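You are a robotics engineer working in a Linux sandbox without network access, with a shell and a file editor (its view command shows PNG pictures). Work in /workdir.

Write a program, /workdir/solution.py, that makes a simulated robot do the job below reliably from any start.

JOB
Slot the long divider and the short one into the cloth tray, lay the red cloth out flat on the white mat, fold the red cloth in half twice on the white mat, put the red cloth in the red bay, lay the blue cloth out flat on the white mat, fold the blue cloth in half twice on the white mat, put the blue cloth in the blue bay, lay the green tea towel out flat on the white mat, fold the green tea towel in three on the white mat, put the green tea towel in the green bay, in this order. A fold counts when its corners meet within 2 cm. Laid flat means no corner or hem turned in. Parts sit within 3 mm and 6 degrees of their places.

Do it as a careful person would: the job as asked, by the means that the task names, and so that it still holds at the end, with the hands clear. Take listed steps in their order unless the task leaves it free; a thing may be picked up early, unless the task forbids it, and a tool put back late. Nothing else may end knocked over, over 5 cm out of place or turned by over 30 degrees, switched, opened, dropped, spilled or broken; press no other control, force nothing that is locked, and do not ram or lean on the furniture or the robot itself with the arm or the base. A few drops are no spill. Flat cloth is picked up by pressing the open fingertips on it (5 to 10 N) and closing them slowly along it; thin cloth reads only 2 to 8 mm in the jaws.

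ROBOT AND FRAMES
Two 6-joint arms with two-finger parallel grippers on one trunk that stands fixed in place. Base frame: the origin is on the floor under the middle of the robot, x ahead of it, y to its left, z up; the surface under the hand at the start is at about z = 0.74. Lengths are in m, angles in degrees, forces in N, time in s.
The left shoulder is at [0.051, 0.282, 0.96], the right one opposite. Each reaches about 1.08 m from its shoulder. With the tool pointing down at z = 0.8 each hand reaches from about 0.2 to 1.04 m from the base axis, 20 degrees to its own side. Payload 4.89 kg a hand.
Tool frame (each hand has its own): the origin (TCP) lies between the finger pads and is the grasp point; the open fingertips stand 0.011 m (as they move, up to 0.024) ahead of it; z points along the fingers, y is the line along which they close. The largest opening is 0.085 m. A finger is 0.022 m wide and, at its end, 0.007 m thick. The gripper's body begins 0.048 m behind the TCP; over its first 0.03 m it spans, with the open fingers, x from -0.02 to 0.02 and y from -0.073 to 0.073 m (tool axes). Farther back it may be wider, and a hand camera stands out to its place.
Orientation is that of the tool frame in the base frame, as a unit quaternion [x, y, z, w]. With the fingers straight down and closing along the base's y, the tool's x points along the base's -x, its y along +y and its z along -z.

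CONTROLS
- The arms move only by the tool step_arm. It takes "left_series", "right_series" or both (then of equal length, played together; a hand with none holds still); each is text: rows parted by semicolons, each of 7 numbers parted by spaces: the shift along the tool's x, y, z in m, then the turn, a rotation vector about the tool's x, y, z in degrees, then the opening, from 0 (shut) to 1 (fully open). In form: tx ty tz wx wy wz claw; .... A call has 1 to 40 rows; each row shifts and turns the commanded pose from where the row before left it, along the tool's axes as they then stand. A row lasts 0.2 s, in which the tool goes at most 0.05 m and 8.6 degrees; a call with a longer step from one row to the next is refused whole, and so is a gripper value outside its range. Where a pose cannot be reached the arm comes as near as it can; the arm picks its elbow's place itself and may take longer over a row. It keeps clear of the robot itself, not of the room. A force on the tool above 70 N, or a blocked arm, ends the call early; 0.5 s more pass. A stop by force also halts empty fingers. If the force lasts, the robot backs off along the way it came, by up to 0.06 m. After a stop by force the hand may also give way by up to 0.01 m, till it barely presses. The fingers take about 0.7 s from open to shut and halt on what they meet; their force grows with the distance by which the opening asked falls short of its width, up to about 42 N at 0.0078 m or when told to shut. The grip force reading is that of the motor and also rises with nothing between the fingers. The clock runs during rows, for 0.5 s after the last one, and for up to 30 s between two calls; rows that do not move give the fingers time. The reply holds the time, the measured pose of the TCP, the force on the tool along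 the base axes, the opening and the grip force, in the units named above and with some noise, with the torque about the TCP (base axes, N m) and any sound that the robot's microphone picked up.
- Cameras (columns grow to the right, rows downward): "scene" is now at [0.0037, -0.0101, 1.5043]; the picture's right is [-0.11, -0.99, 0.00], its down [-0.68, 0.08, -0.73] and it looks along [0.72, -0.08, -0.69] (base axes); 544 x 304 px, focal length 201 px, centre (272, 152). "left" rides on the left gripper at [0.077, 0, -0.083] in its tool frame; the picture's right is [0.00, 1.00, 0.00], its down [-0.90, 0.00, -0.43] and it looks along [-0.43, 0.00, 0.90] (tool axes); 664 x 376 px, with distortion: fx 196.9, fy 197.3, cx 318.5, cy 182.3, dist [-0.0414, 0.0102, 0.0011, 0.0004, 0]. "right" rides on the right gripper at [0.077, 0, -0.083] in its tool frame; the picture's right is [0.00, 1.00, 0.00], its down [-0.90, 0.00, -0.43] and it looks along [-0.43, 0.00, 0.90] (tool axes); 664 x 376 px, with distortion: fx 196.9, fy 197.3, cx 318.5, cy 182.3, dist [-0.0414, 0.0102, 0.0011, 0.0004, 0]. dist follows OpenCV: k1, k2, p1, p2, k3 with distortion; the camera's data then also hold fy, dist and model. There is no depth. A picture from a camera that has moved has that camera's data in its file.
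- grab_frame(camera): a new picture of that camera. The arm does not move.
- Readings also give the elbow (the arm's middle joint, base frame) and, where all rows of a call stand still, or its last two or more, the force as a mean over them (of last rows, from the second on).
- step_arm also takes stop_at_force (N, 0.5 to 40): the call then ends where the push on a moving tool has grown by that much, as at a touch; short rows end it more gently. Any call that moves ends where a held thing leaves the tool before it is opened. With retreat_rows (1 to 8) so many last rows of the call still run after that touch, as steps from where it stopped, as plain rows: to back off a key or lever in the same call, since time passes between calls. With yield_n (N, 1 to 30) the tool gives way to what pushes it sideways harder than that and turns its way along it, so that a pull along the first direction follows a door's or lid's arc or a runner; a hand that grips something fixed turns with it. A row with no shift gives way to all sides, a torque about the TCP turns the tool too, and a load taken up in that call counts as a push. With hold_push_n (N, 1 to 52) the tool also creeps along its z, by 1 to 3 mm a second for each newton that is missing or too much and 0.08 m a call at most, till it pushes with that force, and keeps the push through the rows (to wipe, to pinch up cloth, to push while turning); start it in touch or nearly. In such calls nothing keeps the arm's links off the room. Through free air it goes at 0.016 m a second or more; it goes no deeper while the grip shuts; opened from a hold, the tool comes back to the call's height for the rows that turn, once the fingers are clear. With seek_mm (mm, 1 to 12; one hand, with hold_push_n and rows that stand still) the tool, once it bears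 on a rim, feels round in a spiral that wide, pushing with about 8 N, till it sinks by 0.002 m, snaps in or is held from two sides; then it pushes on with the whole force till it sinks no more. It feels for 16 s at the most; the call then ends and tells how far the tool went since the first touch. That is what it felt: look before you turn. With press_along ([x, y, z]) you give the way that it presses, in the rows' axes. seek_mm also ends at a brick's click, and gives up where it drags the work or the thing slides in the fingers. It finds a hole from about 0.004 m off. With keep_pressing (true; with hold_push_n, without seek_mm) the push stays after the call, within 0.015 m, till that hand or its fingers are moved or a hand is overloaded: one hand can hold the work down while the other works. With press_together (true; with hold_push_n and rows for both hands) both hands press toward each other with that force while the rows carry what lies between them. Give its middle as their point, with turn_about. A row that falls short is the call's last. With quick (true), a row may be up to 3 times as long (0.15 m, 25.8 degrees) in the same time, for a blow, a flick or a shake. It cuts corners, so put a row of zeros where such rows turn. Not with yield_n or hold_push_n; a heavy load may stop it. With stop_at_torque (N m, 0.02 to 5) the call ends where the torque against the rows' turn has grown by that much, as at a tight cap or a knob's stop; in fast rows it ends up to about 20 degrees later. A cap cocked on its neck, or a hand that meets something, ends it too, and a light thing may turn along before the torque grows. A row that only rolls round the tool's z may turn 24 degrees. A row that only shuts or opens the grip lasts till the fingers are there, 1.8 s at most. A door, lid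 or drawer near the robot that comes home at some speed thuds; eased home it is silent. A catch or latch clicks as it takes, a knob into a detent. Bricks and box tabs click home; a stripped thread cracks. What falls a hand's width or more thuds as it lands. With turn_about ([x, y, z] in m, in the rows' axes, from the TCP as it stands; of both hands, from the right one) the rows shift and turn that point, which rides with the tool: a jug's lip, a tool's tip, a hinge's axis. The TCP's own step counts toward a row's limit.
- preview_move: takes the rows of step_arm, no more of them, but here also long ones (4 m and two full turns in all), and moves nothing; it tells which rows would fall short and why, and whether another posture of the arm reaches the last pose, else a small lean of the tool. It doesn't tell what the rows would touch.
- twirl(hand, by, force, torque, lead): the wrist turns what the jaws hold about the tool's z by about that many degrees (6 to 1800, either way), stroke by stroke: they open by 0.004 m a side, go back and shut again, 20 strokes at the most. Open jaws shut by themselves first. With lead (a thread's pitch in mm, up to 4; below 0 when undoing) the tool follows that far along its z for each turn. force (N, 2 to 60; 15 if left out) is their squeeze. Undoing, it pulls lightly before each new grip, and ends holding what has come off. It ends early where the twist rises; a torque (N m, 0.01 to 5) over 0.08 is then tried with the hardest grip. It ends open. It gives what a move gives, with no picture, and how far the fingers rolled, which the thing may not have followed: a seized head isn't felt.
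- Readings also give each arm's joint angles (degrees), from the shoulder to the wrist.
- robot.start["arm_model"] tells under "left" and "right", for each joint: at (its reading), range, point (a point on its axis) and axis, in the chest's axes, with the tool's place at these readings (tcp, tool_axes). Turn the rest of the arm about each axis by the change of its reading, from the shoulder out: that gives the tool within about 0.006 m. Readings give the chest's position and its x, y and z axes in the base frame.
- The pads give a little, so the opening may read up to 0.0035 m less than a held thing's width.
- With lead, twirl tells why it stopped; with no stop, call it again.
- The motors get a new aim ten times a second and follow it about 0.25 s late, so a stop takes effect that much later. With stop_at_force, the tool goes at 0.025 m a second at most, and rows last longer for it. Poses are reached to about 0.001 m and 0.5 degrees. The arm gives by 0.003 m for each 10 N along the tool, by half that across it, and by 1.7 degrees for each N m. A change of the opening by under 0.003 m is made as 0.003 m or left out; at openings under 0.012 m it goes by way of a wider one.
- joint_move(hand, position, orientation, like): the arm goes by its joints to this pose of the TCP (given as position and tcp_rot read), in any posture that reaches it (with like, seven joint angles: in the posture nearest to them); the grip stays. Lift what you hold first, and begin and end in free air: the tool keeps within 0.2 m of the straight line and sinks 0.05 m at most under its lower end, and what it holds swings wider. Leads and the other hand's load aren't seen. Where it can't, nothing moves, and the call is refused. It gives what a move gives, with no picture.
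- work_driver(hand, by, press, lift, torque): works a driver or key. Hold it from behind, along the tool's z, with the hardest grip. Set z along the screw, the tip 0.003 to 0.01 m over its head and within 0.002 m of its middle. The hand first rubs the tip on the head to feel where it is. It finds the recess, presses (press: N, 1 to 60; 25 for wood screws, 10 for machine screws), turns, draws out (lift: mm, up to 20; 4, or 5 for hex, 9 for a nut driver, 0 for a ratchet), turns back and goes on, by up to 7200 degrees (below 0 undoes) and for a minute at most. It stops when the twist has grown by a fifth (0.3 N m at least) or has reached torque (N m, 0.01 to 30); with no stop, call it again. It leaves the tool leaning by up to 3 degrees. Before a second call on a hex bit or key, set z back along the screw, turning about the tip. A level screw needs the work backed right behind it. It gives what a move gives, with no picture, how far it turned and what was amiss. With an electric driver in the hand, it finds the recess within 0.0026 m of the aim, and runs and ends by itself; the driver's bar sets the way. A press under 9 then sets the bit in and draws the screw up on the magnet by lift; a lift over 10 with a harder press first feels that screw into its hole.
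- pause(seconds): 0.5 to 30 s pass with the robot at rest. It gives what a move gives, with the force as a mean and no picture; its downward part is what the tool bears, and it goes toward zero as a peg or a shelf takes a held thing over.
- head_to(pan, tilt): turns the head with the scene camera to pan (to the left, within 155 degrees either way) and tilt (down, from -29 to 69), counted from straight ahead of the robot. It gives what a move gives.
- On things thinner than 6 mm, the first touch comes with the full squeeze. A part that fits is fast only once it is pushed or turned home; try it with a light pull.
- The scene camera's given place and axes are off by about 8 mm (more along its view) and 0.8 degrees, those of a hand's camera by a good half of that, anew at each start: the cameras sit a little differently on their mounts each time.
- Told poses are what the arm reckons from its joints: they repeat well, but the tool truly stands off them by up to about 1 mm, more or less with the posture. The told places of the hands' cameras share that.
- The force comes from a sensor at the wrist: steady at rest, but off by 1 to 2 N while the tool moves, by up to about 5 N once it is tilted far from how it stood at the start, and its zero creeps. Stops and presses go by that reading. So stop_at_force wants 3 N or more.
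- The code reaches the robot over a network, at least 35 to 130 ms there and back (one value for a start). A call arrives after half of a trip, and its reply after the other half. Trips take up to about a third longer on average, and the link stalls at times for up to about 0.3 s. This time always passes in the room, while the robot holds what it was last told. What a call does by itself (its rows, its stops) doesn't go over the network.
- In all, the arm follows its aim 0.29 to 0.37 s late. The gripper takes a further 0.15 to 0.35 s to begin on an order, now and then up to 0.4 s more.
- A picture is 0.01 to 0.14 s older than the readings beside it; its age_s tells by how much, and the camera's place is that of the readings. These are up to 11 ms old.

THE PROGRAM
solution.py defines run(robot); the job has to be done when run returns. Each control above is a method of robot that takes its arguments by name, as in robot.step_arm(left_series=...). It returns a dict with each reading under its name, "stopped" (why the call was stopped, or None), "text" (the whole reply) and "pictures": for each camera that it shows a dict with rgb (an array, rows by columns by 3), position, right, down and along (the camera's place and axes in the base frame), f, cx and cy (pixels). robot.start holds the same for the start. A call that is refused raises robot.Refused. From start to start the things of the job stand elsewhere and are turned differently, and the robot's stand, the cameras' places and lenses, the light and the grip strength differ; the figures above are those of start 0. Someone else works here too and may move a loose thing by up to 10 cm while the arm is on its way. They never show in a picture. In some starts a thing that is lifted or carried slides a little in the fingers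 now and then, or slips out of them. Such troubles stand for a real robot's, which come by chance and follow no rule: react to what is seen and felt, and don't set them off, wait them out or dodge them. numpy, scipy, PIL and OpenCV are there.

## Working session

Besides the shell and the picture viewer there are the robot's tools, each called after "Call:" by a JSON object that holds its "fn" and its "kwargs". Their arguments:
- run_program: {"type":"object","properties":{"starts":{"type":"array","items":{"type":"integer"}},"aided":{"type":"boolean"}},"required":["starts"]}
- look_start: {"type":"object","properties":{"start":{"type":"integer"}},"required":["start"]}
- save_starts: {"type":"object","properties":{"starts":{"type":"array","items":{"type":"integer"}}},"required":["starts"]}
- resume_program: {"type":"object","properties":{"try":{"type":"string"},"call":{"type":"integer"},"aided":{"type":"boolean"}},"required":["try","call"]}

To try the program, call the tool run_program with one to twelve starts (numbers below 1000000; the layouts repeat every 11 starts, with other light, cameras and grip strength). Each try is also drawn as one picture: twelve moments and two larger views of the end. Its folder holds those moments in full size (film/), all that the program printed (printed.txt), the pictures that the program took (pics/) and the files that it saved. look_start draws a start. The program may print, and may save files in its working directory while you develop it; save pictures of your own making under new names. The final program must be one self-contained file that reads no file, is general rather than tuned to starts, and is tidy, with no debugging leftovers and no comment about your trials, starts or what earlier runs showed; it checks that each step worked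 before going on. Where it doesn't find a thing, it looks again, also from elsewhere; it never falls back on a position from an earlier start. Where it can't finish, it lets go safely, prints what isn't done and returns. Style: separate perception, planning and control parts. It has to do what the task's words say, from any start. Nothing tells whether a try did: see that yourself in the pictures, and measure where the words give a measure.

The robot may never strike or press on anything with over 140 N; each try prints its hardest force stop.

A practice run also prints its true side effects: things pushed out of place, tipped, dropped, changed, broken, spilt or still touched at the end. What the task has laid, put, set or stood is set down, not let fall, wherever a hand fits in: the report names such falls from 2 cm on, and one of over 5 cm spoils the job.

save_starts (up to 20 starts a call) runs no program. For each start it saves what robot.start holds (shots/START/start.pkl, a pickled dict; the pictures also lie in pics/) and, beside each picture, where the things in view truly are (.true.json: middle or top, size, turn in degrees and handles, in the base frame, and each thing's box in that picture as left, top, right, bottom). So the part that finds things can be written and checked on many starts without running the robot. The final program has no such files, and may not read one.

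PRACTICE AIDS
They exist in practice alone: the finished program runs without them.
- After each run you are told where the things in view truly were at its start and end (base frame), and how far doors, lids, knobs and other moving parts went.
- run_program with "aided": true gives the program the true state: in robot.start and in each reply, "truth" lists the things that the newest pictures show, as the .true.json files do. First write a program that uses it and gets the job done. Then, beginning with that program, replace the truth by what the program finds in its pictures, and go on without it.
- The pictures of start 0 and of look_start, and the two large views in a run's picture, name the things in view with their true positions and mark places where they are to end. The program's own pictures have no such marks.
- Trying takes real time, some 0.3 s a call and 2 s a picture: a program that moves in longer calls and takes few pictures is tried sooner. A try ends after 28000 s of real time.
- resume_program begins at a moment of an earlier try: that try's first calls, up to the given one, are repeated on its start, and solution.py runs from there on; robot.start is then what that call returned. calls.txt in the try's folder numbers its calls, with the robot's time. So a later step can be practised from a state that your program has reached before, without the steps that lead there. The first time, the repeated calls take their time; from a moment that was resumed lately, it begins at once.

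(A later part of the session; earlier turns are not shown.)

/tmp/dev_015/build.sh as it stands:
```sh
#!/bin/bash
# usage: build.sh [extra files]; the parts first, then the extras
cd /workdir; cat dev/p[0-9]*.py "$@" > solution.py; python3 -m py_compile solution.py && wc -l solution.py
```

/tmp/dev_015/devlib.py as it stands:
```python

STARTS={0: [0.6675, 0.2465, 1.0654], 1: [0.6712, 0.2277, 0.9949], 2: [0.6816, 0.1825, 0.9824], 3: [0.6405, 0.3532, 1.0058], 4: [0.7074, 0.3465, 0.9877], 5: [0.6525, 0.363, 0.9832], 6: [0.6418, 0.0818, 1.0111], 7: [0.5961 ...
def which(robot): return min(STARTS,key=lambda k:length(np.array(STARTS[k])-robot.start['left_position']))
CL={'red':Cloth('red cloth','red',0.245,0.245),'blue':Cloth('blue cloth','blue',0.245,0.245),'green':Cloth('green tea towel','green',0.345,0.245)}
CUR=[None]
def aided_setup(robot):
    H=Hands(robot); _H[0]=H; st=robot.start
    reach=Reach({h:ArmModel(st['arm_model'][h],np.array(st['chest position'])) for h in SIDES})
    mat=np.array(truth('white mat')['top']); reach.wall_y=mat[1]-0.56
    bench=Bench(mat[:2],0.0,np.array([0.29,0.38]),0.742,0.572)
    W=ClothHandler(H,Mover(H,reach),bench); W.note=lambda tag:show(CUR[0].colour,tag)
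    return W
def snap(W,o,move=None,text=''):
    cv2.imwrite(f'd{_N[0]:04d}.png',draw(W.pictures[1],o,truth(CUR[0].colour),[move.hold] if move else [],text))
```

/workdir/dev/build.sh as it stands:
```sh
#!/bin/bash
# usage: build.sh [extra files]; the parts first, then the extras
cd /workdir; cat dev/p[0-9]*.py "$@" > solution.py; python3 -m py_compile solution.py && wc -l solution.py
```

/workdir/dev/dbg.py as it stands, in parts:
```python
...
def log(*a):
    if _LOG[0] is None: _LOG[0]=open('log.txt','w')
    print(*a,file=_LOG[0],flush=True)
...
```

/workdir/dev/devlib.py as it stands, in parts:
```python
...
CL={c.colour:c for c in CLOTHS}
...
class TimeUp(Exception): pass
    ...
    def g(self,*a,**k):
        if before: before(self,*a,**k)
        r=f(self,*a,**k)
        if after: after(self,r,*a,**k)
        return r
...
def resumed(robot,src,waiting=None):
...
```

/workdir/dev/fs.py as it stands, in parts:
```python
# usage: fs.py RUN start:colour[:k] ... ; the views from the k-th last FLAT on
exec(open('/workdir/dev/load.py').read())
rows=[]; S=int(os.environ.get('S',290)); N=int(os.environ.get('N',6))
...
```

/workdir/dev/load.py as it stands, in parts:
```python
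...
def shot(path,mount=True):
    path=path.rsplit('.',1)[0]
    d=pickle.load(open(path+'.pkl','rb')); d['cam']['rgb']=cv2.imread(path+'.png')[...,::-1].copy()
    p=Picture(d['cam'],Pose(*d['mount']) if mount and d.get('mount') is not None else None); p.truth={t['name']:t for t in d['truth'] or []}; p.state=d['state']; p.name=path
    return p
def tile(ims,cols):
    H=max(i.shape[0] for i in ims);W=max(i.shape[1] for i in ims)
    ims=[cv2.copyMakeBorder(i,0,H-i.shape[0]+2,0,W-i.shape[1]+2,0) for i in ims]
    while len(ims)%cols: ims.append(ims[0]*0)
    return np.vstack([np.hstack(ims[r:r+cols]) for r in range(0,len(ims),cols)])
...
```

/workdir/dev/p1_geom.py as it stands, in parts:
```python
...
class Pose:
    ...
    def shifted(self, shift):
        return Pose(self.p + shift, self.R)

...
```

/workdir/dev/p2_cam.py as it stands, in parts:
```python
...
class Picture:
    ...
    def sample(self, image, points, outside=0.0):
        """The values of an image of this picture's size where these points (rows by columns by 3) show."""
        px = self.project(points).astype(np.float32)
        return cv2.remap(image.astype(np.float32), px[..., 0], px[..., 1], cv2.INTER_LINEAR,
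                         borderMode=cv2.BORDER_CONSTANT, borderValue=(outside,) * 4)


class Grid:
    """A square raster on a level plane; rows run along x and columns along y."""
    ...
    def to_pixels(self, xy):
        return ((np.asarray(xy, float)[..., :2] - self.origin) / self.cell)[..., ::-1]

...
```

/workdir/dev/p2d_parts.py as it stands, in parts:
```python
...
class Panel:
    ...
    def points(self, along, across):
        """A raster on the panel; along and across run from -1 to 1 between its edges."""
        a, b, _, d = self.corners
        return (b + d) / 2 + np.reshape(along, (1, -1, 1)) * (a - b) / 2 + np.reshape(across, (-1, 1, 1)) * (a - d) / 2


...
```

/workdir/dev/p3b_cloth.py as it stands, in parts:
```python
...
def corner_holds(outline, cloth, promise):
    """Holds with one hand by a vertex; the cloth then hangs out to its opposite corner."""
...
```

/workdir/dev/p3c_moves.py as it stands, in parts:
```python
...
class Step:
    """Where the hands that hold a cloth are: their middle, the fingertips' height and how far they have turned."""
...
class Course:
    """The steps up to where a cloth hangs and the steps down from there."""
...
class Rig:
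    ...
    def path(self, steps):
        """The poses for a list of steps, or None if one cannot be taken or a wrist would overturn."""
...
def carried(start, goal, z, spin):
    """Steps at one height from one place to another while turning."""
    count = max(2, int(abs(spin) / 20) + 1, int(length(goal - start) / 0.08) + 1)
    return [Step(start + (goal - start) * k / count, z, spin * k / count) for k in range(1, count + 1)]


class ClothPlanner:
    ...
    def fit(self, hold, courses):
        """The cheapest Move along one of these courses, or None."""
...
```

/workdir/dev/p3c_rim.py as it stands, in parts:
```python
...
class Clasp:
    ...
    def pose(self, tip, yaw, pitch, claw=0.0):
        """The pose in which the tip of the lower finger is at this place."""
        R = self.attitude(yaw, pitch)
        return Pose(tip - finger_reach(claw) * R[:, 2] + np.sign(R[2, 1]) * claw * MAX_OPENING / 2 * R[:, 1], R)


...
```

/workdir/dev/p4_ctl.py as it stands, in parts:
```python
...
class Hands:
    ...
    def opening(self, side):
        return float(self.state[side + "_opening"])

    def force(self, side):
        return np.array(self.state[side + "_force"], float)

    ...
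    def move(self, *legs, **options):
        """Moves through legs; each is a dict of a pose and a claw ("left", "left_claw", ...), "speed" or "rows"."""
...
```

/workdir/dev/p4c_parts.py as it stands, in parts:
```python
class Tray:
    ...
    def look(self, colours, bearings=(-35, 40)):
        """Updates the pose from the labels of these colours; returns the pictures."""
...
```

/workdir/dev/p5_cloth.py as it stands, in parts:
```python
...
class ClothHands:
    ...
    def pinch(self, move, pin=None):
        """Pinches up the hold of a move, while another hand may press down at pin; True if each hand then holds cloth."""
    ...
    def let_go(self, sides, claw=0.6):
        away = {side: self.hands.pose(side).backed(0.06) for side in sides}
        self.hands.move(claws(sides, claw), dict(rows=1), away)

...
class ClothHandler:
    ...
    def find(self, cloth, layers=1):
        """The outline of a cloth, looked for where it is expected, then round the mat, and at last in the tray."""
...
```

View /workdir/v/a.png

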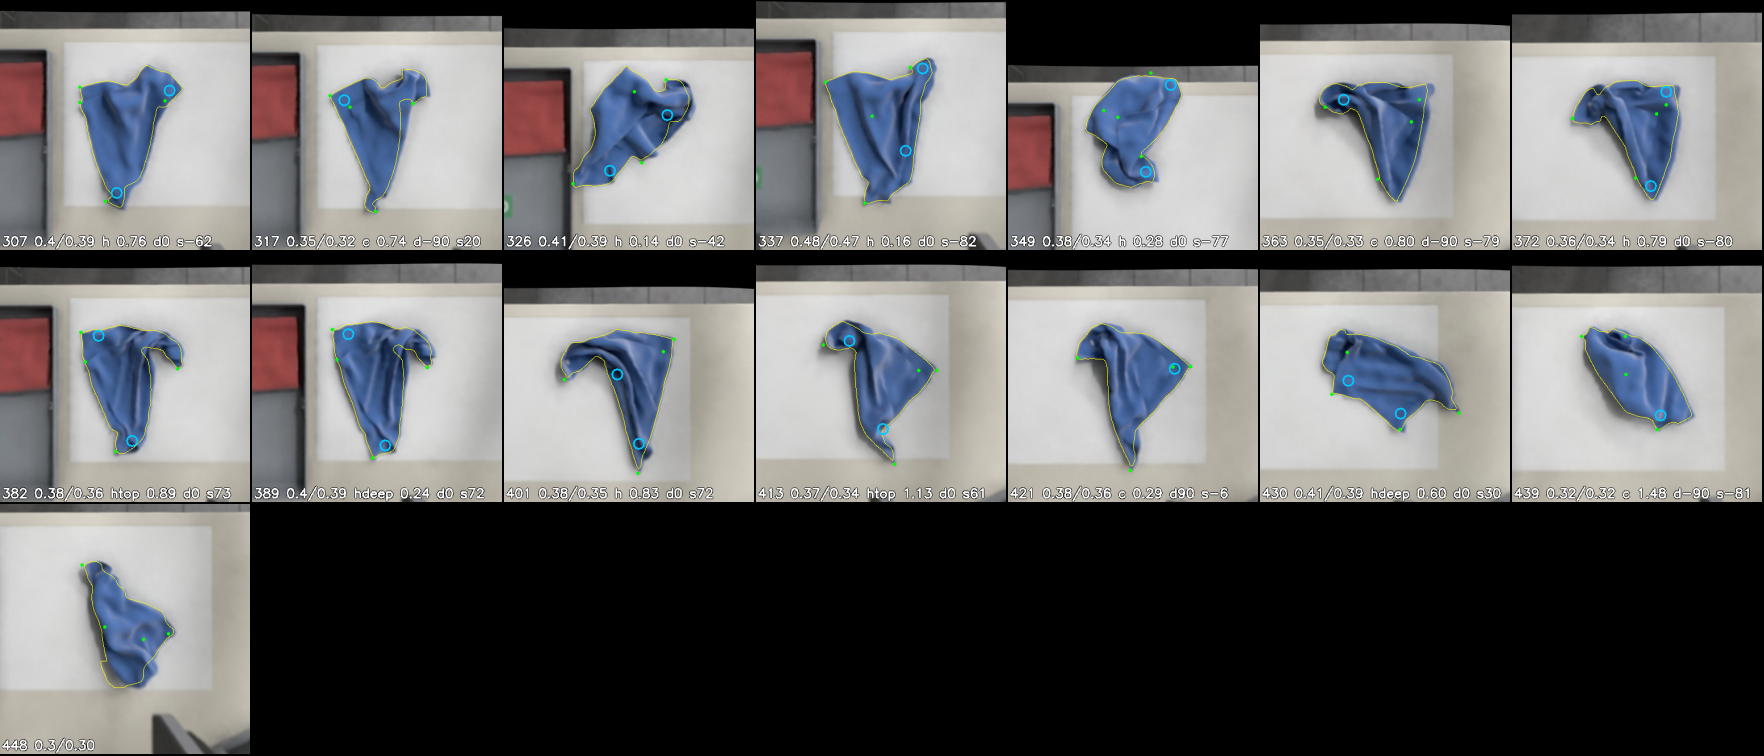

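```bash
cd /workdir; awk '/T1114/{p=1} p{print} /T1306/{exit}' runs/048_start25/log.txt | cut -c1-250; echo; for f in runs/04[018]_start*/log.txt; do echo -n "$(basename $(dirname $f)):$(grep -c LOST $f) "; done
```

```text
  VIEW blue 0.55 0.56 at [-37, -7] box [229, 191] 88 true [54, 139, 146, 190] z [20, 27, 2, 1] top 33 T1114
  PLAN lift h 0.80 d0 s-87 cost 0.51 span 161 pitch [10, 10] {'A': 1, 'B': 0, 'C': 1, 'D': 1} stale 0 [] 0.4s
[259] step_arm  6s t=591.0 l:[ 0.621 -0.001  0.778] o=0.038 F=[0.7, 0.0, 0.4] r:[ 0.782 -0.009  0.779] o=0.0388 F=[0.5, -0.2, 0.3]  
[260] step_arm  4s t=592.8 l:[ 0.62  -0.001  0.768] o=0.038 F=[1.2, 0.5, 2.0] r:[ 0.781 -0.009  0.768] o=0.0388 F=[0.5, -0.5, 2.0]  
[261] step_arm  11s t=596.2 l:[ 0.62  -0.017  0.77 ] o=0.0044 F=[0.6, 0.1, 3.1] r:[ 0.78  -0.024  0.769] o=0.0024 F=[-0.2, -0.3, 2.8]  
    pinch hem {'r': 2.4, 'l': 4.4} 
[262] step_arm  10s t=599.0 l:[ 0.621 -0.082  1.016] o=0.0032 F=[1.1, 0.3, -0.1] r:[ 0.783 -0.092  1.017] o=0.0024 F=[0.5, -0.5, -0.6]  
[263] step_arm  4s t=600.3 l:[ 0.618 -0.081  1.017] o=0.0032 F=[3.2, -0.1, 0.1] r:[ 0.788 -0.092  1.017] o=0.0024 F=[-1.0, -1.0, 0.7] stopped in row 4 (right hand): the force on the tool changed by as much as was asked; the commanded pose now lies on
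    stretch [161, 166, 225] {'l': 3.2, 'r': 2.4}
[264] step_arm  29s t=607.6 l:[0.836 0.001 0.775] o=0.0028 F=[-0.2, 0.1, -0.4] r:[ 0.839 -0.162  0.777] o=0.0024 F=[-0.3, -0.9, -0.3]  
[265] step_arm  6s t=610.0 l:[0.836 0.011 0.834] o=0.0508 F=[0.3, -0.4, -0.1] r:[ 0.838 -0.172  0.836] o=0.0516 F=[0.4, -0.9, -0.7]  
[266] step_arm  3s t=613.6 l:[0.741 0.055 1.033] o=0.0852 F=[0.9, 0.1, 0.2] r:[ 0.741 -0.214  1.033] o=0.0848 F=[1.0, 0.0, -0.7]  
[267] grab_frame left 1s t=613.6  
[268] grab_frame right 1s t=613.6  
  VIEW blue 0.72 0.72 at [-1, -1] box [239, 192] -2 true [112, 234, 161, 229] z [1, 8, 3, 8] top 29 T1190
  PLAN lift h 0.82 d0 s-91 cost 0.46 span 208 pitch [0, 10] {'A': 1, 'B': 0, 'C': 1, 'D': 1} stale 0 [] 0.5s
[269] step_arm  6s t=618.3 l:[ 0.64  -0.006  0.779] o=0.038 F=[0.6, -0.2, 0.4] r:[ 0.849 -0.002  0.778] o=0.0384 F=[1.3, -0.6, 0.0]  
[270] step_arm  5s t=620.0 l:[ 0.64  -0.007  0.768] o=0.038 F=[0.8, 0.3, 2.3] r:[ 0.848 -0.001  0.767] o=0.0384 F=[1.4, -0.2, 3.3]  
[271] step_arm  13s t=623.5 l:[ 0.64  -0.022  0.77 ] o=0.0032 F=[0.8, 1.4, 3.2] r:[ 0.848 -0.016  0.769] o=0.0088 F=[-0.7, -0.5, 3.1]  
    pinch hem {'r': 8.8, 'l': 3.2} 
[272] step_arm  7s t=625.3 l:[ 0.639 -0.02   0.91 ] o=0.0 F=[0.1, -0.1, 0.1] r:[ 0.847 -0.016  0.909] o=0.0 F=[0.9, -1.2, -0.2] stopped in row 6 (left hand): the held thing left the tool; the commanded pose is now the measured one 
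    LOST {'r': 0.0, 'l': 0.0}
[273] step_arm  3s t=628.0 l:[ 0.628 -0.02   0.97 ] o=0.0516 F=[0.8, -0.1, -0.8] r:[ 0.847 -0.017  0.969] o=0.0508 F=[0.2, -1.2, -0.6]  
[274] step_arm  3s t=630.3 l:[0.739 0.054 1.032] o=0.0852 F=[0.1, 0.0, -0.3] r:[ 0.74  -0.215  1.033] o=0.0852 F=[0.4, 0.2, -0.5]  
[275] grab_frame left 1s t=630.3  
[276] grab_frame right 1s t=630.3  
  VIEW blue 0.69 0.68 at [5, 25] box [242, 198] 0 true [75, 242, 153, 242] z [1, 8, 1, 2] top 22 T1228
  PLAN lift hdeep 0.74 d0 s-0 cost 0.07 span 164 pitch [0, 0] {'A': 1, 'B': 0, 'C': 1, 'D': 1} stale 1 [] 0.4s
[277] step_arm  7s t=635.8 l:[0.828 0.042 0.777] o=0.0468 F=[0.3, 0.2, -0.1] r:[ 0.832 -0.123  0.776] o=0.0472 F=[0.5, -0.6, 0.5]  
[278] step_arm  6s t=637.6 l:[0.828 0.042 0.766] o=0.0468 F=[0.4, -0.1, 2.9] r:[ 0.832 -0.122  0.765] o=0.0476 F=[1.2, -0.1, 1.0]  
[279] step_arm  7s t=639.3 l:[0.828 0.042 0.766] o=0.0472 F=[0.1, -0.4, 2.9] r:[ 0.832 -0.122  0.765] o=0.0476 F=[0.8, -0.5, 3.2]  
[280] step_arm  11s t=642.3 l:[0.826 0.041 0.769] o=0.0044 F=[-2.3, 0.2, 3.6] r:[ 0.832 -0.122  0.768] o=0.004 F=[0.9, -0.5, 2.8]  
    pinch hem {'r': 4.0, 'l': 4.4} 
[281] step_arm  9s t=644.4 l:[0.795 0.035 0.967] o=0.0 F=[0.8, 0.0, -1.3] r:[ 0.797 -0.127  0.966] o=0.0032 F=[0.1, -0.6, -1.0] stopped in row 8 (left hand): the held thing left the tool; the commanded pose is now the measured one 
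[282] step_arm  4s t=645.7 l:[0.782 0.035 1.004] o=0.0 F=[0.6, -0.1, -0.1] r:[ 0.786 -0.129  1.002] o=0.0036 F=[0.5, 0.1, -1.3]  
    LOST {'r': 3.6, 'l': 0.0}
[283] step_arm  23s t=652.5 l:[0.829 0.003 0.774] o=0.0 F=[0.9, 0.2, 0.2] r:[ 0.832 -0.162  0.776] o=0.0032 F=[0.0, -0.4, 0.2]  
    LOST {'r': 3.2, 'l': 0.0}
[284] step_arm  5s t=654.8 l:[0.829 0.003 0.834] o=0.0516 F=[0.4, 0.2, -0.2] r:[ 0.833 -0.161  0.836] o=0.0516 F=[-0.3, -0.3, -0.5]  
[285] step_arm  4s t=658.4 l:[0.74  0.056 1.032] o=0.0852 F=[0.2, 0.4, 0.0] r:[ 0.74  -0.215  1.032] o=0.0852 F=[1.3, -1.2, 0.0]  
[286] grab_frame left 1s t=658.4  
[287] grab_frame right 1s t=658.4  
  VIEW blue 0.43 0.42 at [-35, -54] box [219, 201] 15 true [168, 211, 216, 168] z [1, 9, 16, 6] top 35 T1306

040_start110:0 040_start112:6 040_start113:0 040_start114:1 040_start115:3 040_start117:0 040_start118:3 040_start119:1 040_start120:0 040_start121:0 040_start123:3 040_start130:0 041_start0:0 041_start10:0 041_start2:0 041_start20:2 041_start3:0 041_start4:2 041_start5:0 041_start7:0 041_start8:0 041_start9:0 048_start22:0 048_start24:0 048_start25:27 048_start26:0 048_start27:2 048_start30:0 048_start31:0 048_start32:0 048_start33:3 048_start35:0 048_start36:0 048_start40:1 
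```

```bash
cd /workdir; cat > /tmp/t63.py <<'E'
exec(open('/workdir/dev/load.py').read())
f='/workdir/runs/048_start25'; ims=[]
for n in sorted(int(os.path.basename(p)[1:5]) for p in glob.glob(f+'/d*.png'))[25:37]:
    p=shot(f'{f}/g{n:04d}_right.png'); g=Grid((0.73,-0.08),0.2,0.001); im=p.sample(p.rgb,g.points(0.745)); im=(255*(np.clip(im,0,255)/255)**0.7).astype(np.uint8)[...,::-1].copy()
    for x in np.arange(0.6,0.9,0.05):
        for y in np.arange(-0.23,0.1,0.05): cv2.circle(im,tuple(int(v) for v in g.to_pixels(np.array([x,y]))),1,(0,255,255),-1)
    cv2.circle(im,tuple(int(v) for v in g.to_pixels(np.array([.7,-.08]))),4,(0,0,255),1)
    cv2.putText(im,str(n),(5,20),0,0.7,(0,0,255),2); ims.append(im)
cv2.imwrite('/workdir/v/a.png',tile(ims,4))
E
python3 /tmp/t63.py
```

```text
(no output)
```

View /workdir/v/a.png

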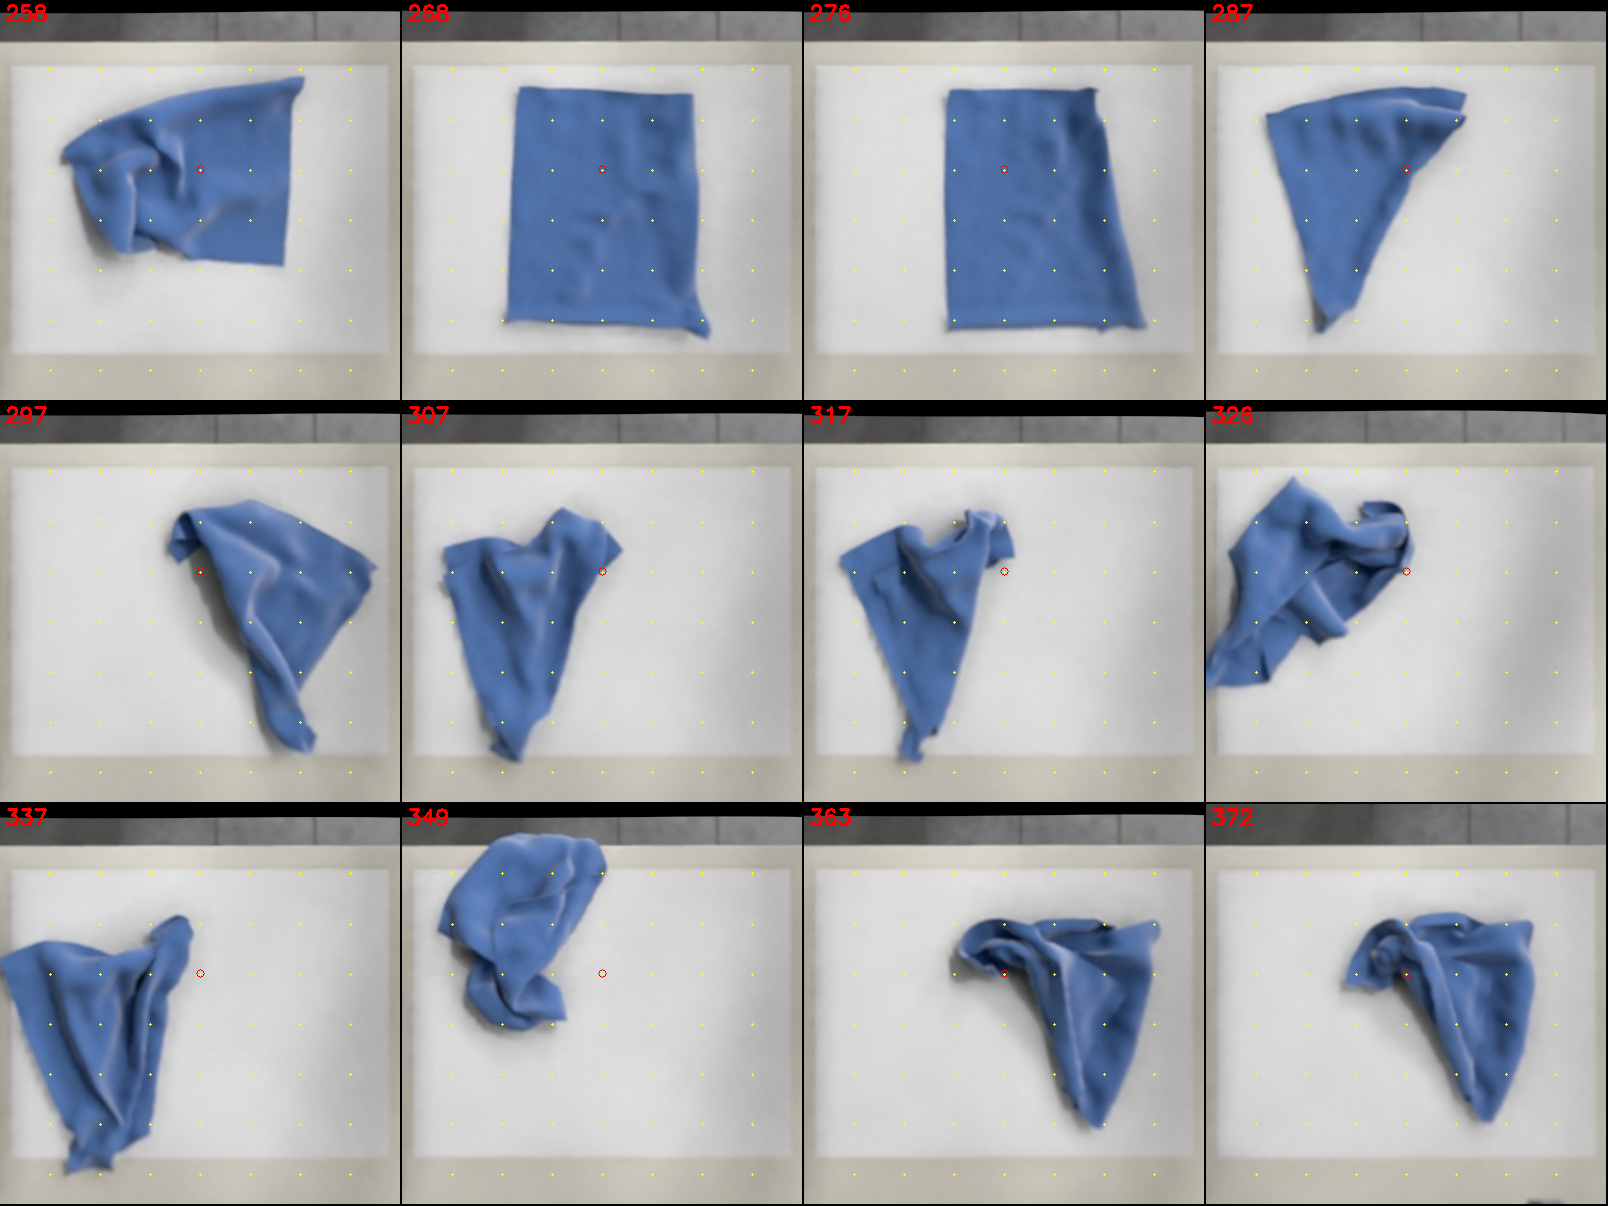

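```bash
cd /workdir; cat > dev/x28.py <<'E'
def run(robot):
    W=resumed(robot,'048_start25',['blue','green']); C=CL['blue']; W.expected=W.bench.mat; H=W.hands; K=W.work
    try:
        o=W.find(C)
        hold=min(corner_holds(o,C,1.0),key=lambda h:h.places[0][0]+0.3*h.places[0][1]); p=hold.places[0]; z=W.bench.mat_z+0.008
        mv=W.planner.fit(hold,[Course(0.0,[Step(p,z)],carried(p,np.array([0.36,p[1]]),z,0.0))])
        side=list(mv.rig.spots)[0]; K.pinch(mv); H.move(mv.rig.path(mv.course.rise)[0])
        for k in range(8):
            st=H.move({side:H.pose(side).shifted([-0.025,0,0]),'speed':0.08}); log('  drag',H.pose(side).p,H.force(side),H.opening(side),st)
            if st: break
        H.look(side); H.look('scene')
        for k in range(3):
            st=H.move({side:H.pose(side).shifted([0.0,0,0.1]),'speed':0.15}); log('  up',H.pose(side).p,H.force(side),H.opening(side),st)
        H.move({side:H.pose(side).shifted([0.25,0,0]),'speed':0.15}); log('  fwd',H.pose(side).p,H.force(side),H.opening(side),st)
        H.move({side:H.pose(side).shifted([0.05,0.1,-0.27]),'speed':0.15}); K.let_go([side]); W.find(C)
    except Exception: log(traceback.format_exc())
    log('real',time.time()-_T0)
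E
dev/build.sh dev/dbg.py dev/devlib.py dev/x28.py
```

```text
3043 solution.py
```

Call:
{"fn": "resume_program", "kwargs": {"try": "048_start25", "call": 276, "aided": true}}

```text
start 25: the program ran to its end; ended at 669 s after 27 calls; force stops 0; side effects: none; picture: runs/050_start25/film.png
truly, at the start (base frame, m): long divider middle [1.009, 0.194, 0.771], turned -65.0 degrees; short divider middle [0.969, 0.175, 0.771], turned -65.0 degrees; red cloth middle [0.712, 0.169, 0.758], its own corners [[0.68, 0.255, 0.741], [0.686, 0.144, 0.749], [0.688, 0.086, 0.743], [0.794, 0.113, 0.741]], 29% lying open; white mat top [0.74, -0.08, 0.742], turned -90.0 degrees; red bay top [0.692, -0.37, 0.744], turned -90.0 degrees; blue cloth middle [0.818, 0.21, 0.755], its own corners [[0.849, 0.194, 0.741], [0.799, 0.12, 0.764], [0.832, 0.149, 0.747], [0.861, 0.31, 0.741]], 31% lying open; blue bay top [0.692, -0.53, 0.744], turned -90.0 degrees; green tea towel middle [0.708, 0.374, 0.757], its own corners [[0.766, 0.448, 0.751], [0.744, 0.371, 0.741], [0.687, 0.29, 0.745], [0.659, 0.414, 0.741]], 21% lying open; green bay top [0.851, -0.45, 0.744], turned -90.0 degrees; cloth tray middle [0.77, -0.45, 0.757], turned -90.0 degrees; red tape gun middle [0.764, 0.554, 0.769], turned 10.0 degrees; divider stand middle [0.989, 0.185, 0.751], turned -65.0 degrees
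truly, at the end (base frame, m): long divider middle [1.009, 0.194, 0.771], turned -65.0 degrees; short divider middle [0.969, 0.175, 0.771], turned -65.0 degrees; red cloth middle [0.696, -0.365, 0.751], its own corners [[0.632, -0.306, 0.748], [0.645, -0.315, 0.747], [0.64, -0.308, 0.746], [0.631, -0.307, 0.749]], 26% lying open; white mat top [0.74, -0.08, 0.742], turned -90.0 degrees; red bay top [0.692, -0.37, 0.744], turned -90.0 degrees; blue cloth middle [0.712, -0.063, 0.758], its own corners [[0.704, -0.101, 0.745], [0.754, 0.009, 0.799], [0.658, -0.119, 0.75], [0.707, -0.093, 0.743]], 24% lying open; blue bay top [0.692, -0.53, 0.744], turned -90.0 degrees; green tea towel middle [0.708, 0.374, 0.757], its own corners [[0.766, 0.448, 0.751], [0.744, 0.371, 0.741], [0.687, 0.29, 0.745], [0.659, 0.414, 0.741]], 21% lying open; green bay top [0.851, -0.45, 0.744], turned -90.0 degrees; cloth tray middle [0.77, -0.45, 0.757], turned -90.0 degrees; divider stand middle [0.989, 0.185, 0.751], turned -65.0 degrees
```

```bash
cd /workdir; grep -v '^\[' runs/050_start25/log.txt | cut -c1-200; ls runs/050_start25/g*.png; python3 - <<'E'
import cv2,glob,numpy as np
f=sorted(glob.glob('/workdir/runs/050_start25/g*.png'))
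a=[cv2.resize(cv2.imread(x),(664,376)) for x in f[2:4]+f[-1:]+f[1:2]]
cv2.imwrite('/workdir/v/a.png',np.vstack([np.hstack(a[:2]),np.hstack(a[2:])]))
E
```

```text
  VIEW blue 0.69 0.68 at [5, 25] box [242, 198] n 56 0 true [75, 242, 153, 242] z [1, 8, 1, 2] top 22 T1112
    pinch corner {'r': 2.0} 
  drag [ 0.615 -0.118  0.773] [ 1.1 -0.5 -0.2] 0.002 None
  drag [ 0.59  -0.118  0.774] [ 0.4 -0.3 -0.5] 0.002 None
  drag [ 0.565 -0.118  0.774] [ 1.6 -0.4 -0.1] 0.002 None
  drag [ 0.54  -0.118  0.773] [ 0.7 -0.6 -0.1] 0.002 None
  drag [ 0.515 -0.118  0.773] [ 1.3 -0.8 -0.1] 0.002 None
  drag [ 0.49  -0.118  0.774] [2.2 0.1 0. ] 0.002 None
  drag [ 0.47  -0.116  0.774] [13.1  5.9 -0.6] 0.002 None
  drag [ 0.445 -0.117  0.775] [14.5  4.7 -0.6] 0.002 None
  up [ 0.445 -0.116  0.871] [12.6  5.5 -9. ] 0.002 None
  up [ 0.443 -0.117  0.974] [ 0.6 -1.   0.1] 0.002 None
  up [ 0.442 -0.117  1.074] [ 0.8 -1.1 -0.2] 0.002 None
  fwd [ 0.692 -0.117  1.074] [ 0.6 -1.3 -0.5] 0.002 None
  VIEW blue 0.24 0.22 at [-25, 12] box [134, 133] n 46 -85 true [132, 167, 56, 9] z [3, 57, 8, 1] top 57 T1206
real 1205.6161584854126
runs/050_start25/g0002_left.png
runs/050_start25/g0003_right.png
runs/050_start25/g0017_right.png
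runs/050_start25/g0018_scene.png
runs/050_start25/g0026_left.png
runs/050_start25/g0027_right.png
```

View /workdir/v/a.png

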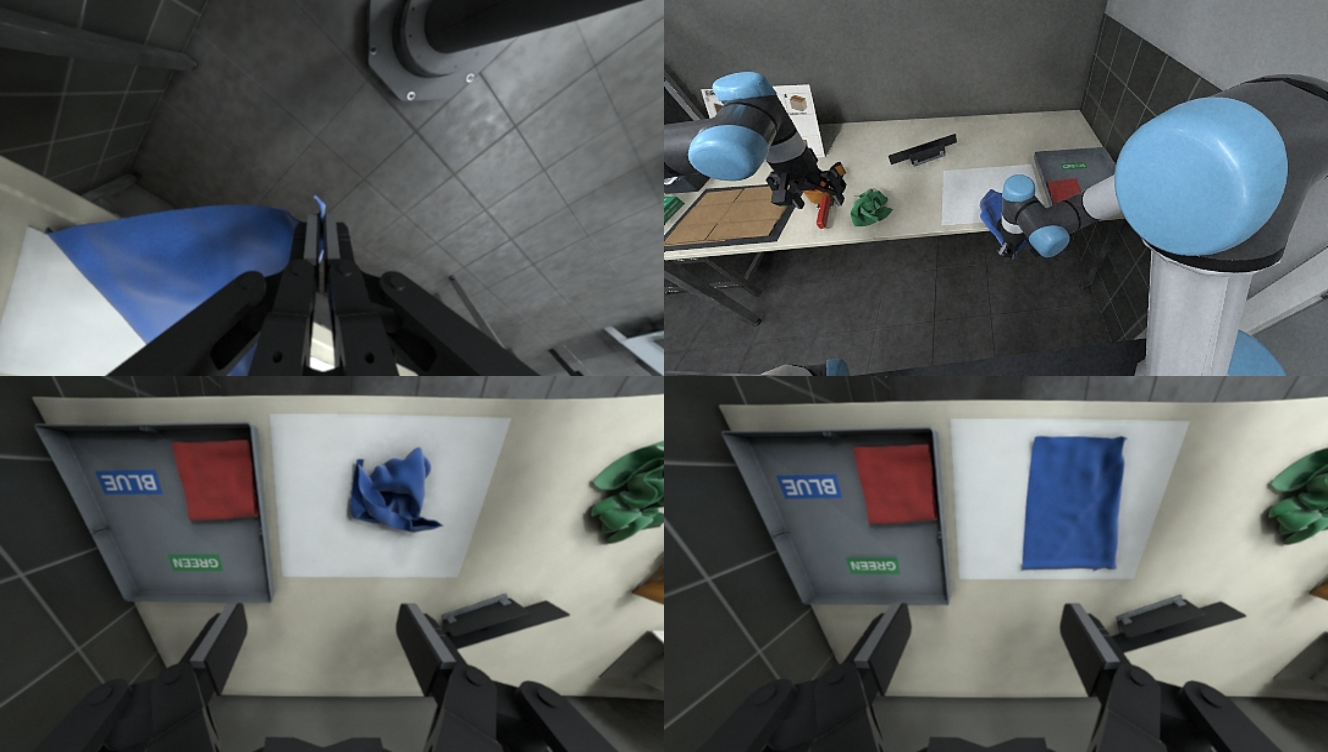

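```bash
cd /workdir; ls dev; tar czf bak/dev_050.tgz dev; cat dev/x28.py; wc -l dev/p*.py
```

```text
base0.py
build.sh
cz.py
dbg.py
devlib.py
draw.py
ed.py
fake.py
fake2.py
fe.py
folds.py
fpics.py
fs.py
g.py
kin.py
l.sh
last.sh
load.py
look.sh
mkset.py
mont.py
odd.sh
old_p2b.py
old_p3b.py
old_p5.py
p0_head.py
p1_geom.py
p2_cam.py
p2b_cloth.py
p2c_bench.py
p2d_parts.py
p3_plan.py
p3a_parts.py
p3b_cloth.py
p3c_moves.py
p3c_rim.py
p3d_strategy.py
p4_ctl.py
p4b_mover.py
p4c_parts.py
p5_cloth.py
p6_job.py
pstat.py
res.sh
rows.py
seq.py
sq.sh
st.py
sum.sh
t1.py
t2.py
tw.py
x10.py
x11.py
x12.py
x13.py
x14.py
x15.py
x16.py
x17.py
x18.py
x19.py
x2.py
x20.py
x21.py
x22.py
x23.py
x24.py
x25.py
x26.py
x27.py
x28.py
x3.py
x4.py
x5.py
x6.py
x7.py
x8.py
x9.py
xc.py
xe.py
xf.py
xv.py
zoom.py
def run(robot):
    W=resumed(robot,'048_start25',['blue','green']); C=CL['blue']; W.expected=W.bench.mat; H=W.hands; K=W.work
    try:
        o=W.find(C)
        hold=min(corner_holds(o,C,1.0),key=lambda h:h.places[0][0]+0.3*h.places[0][1]); p=hold.places[0]; z=W.bench.mat_z+0.008
        mv=W.planner.fit(hold,[Course(0.0,[Step(p,z)],carried(p,np.array([0.36,p[1]]),z,0.0))])
        side=list(mv.rig.spots)[0]; K.pinch(mv); H.move(mv.rig.path(mv.course.rise)[0])
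        for k in range(8):
            st=H.move({side:H.pose(side).shifted([-0.025,0,0]),'speed':0.08}); log('  drag',H.pose(side).p,H.force(side),H.opening(side),st)
            if st: break
        H.look(side); H.look('scene')
        for k in range(3):
            st=H.move({side:H.pose(side).shifted([0.0,0,0.1]),'speed':0.15}); log('  up',H.pose(side).p,H.force(side),H.opening(side),st)
        H.move({side:H.pose(side).shifted([0.25,0,0]),'speed':0.15}); log('  fwd',H.pose(side).p,H.force(side),H.opening(side),st)
        H.move({side:H.pose(side).shifted([0.05,0.1,-0.27]),'speed':0.15}); K.let_go([side]); W.find(C)
    except Exception: log(traceback.format_exc())
    log('real',time.time()-_T0)
    26 dev/p0_head.py
   153 dev/p1_geom.py
    90 dev/p2_cam.py
   219 dev/p2b_cloth.py
   139 dev/p2c_bench.py
   253 dev/p2d_parts.py
   128 dev/p3_plan.py
   199 dev/p3a_parts.py
   153 dev/p3b_cloth.py
   331 dev/p3c_moves.py
   171 dev/p3c_rim.py
   118 dev/p3d_strategy.py
   100 dev/p4_ctl.py
    82 dev/p4b_mover.py
   280 dev/p4c_parts.py
   374 dev/p5_cloth.py
    28 dev/p6_job.py
    26 dev/pstat.py
  2870 total
```

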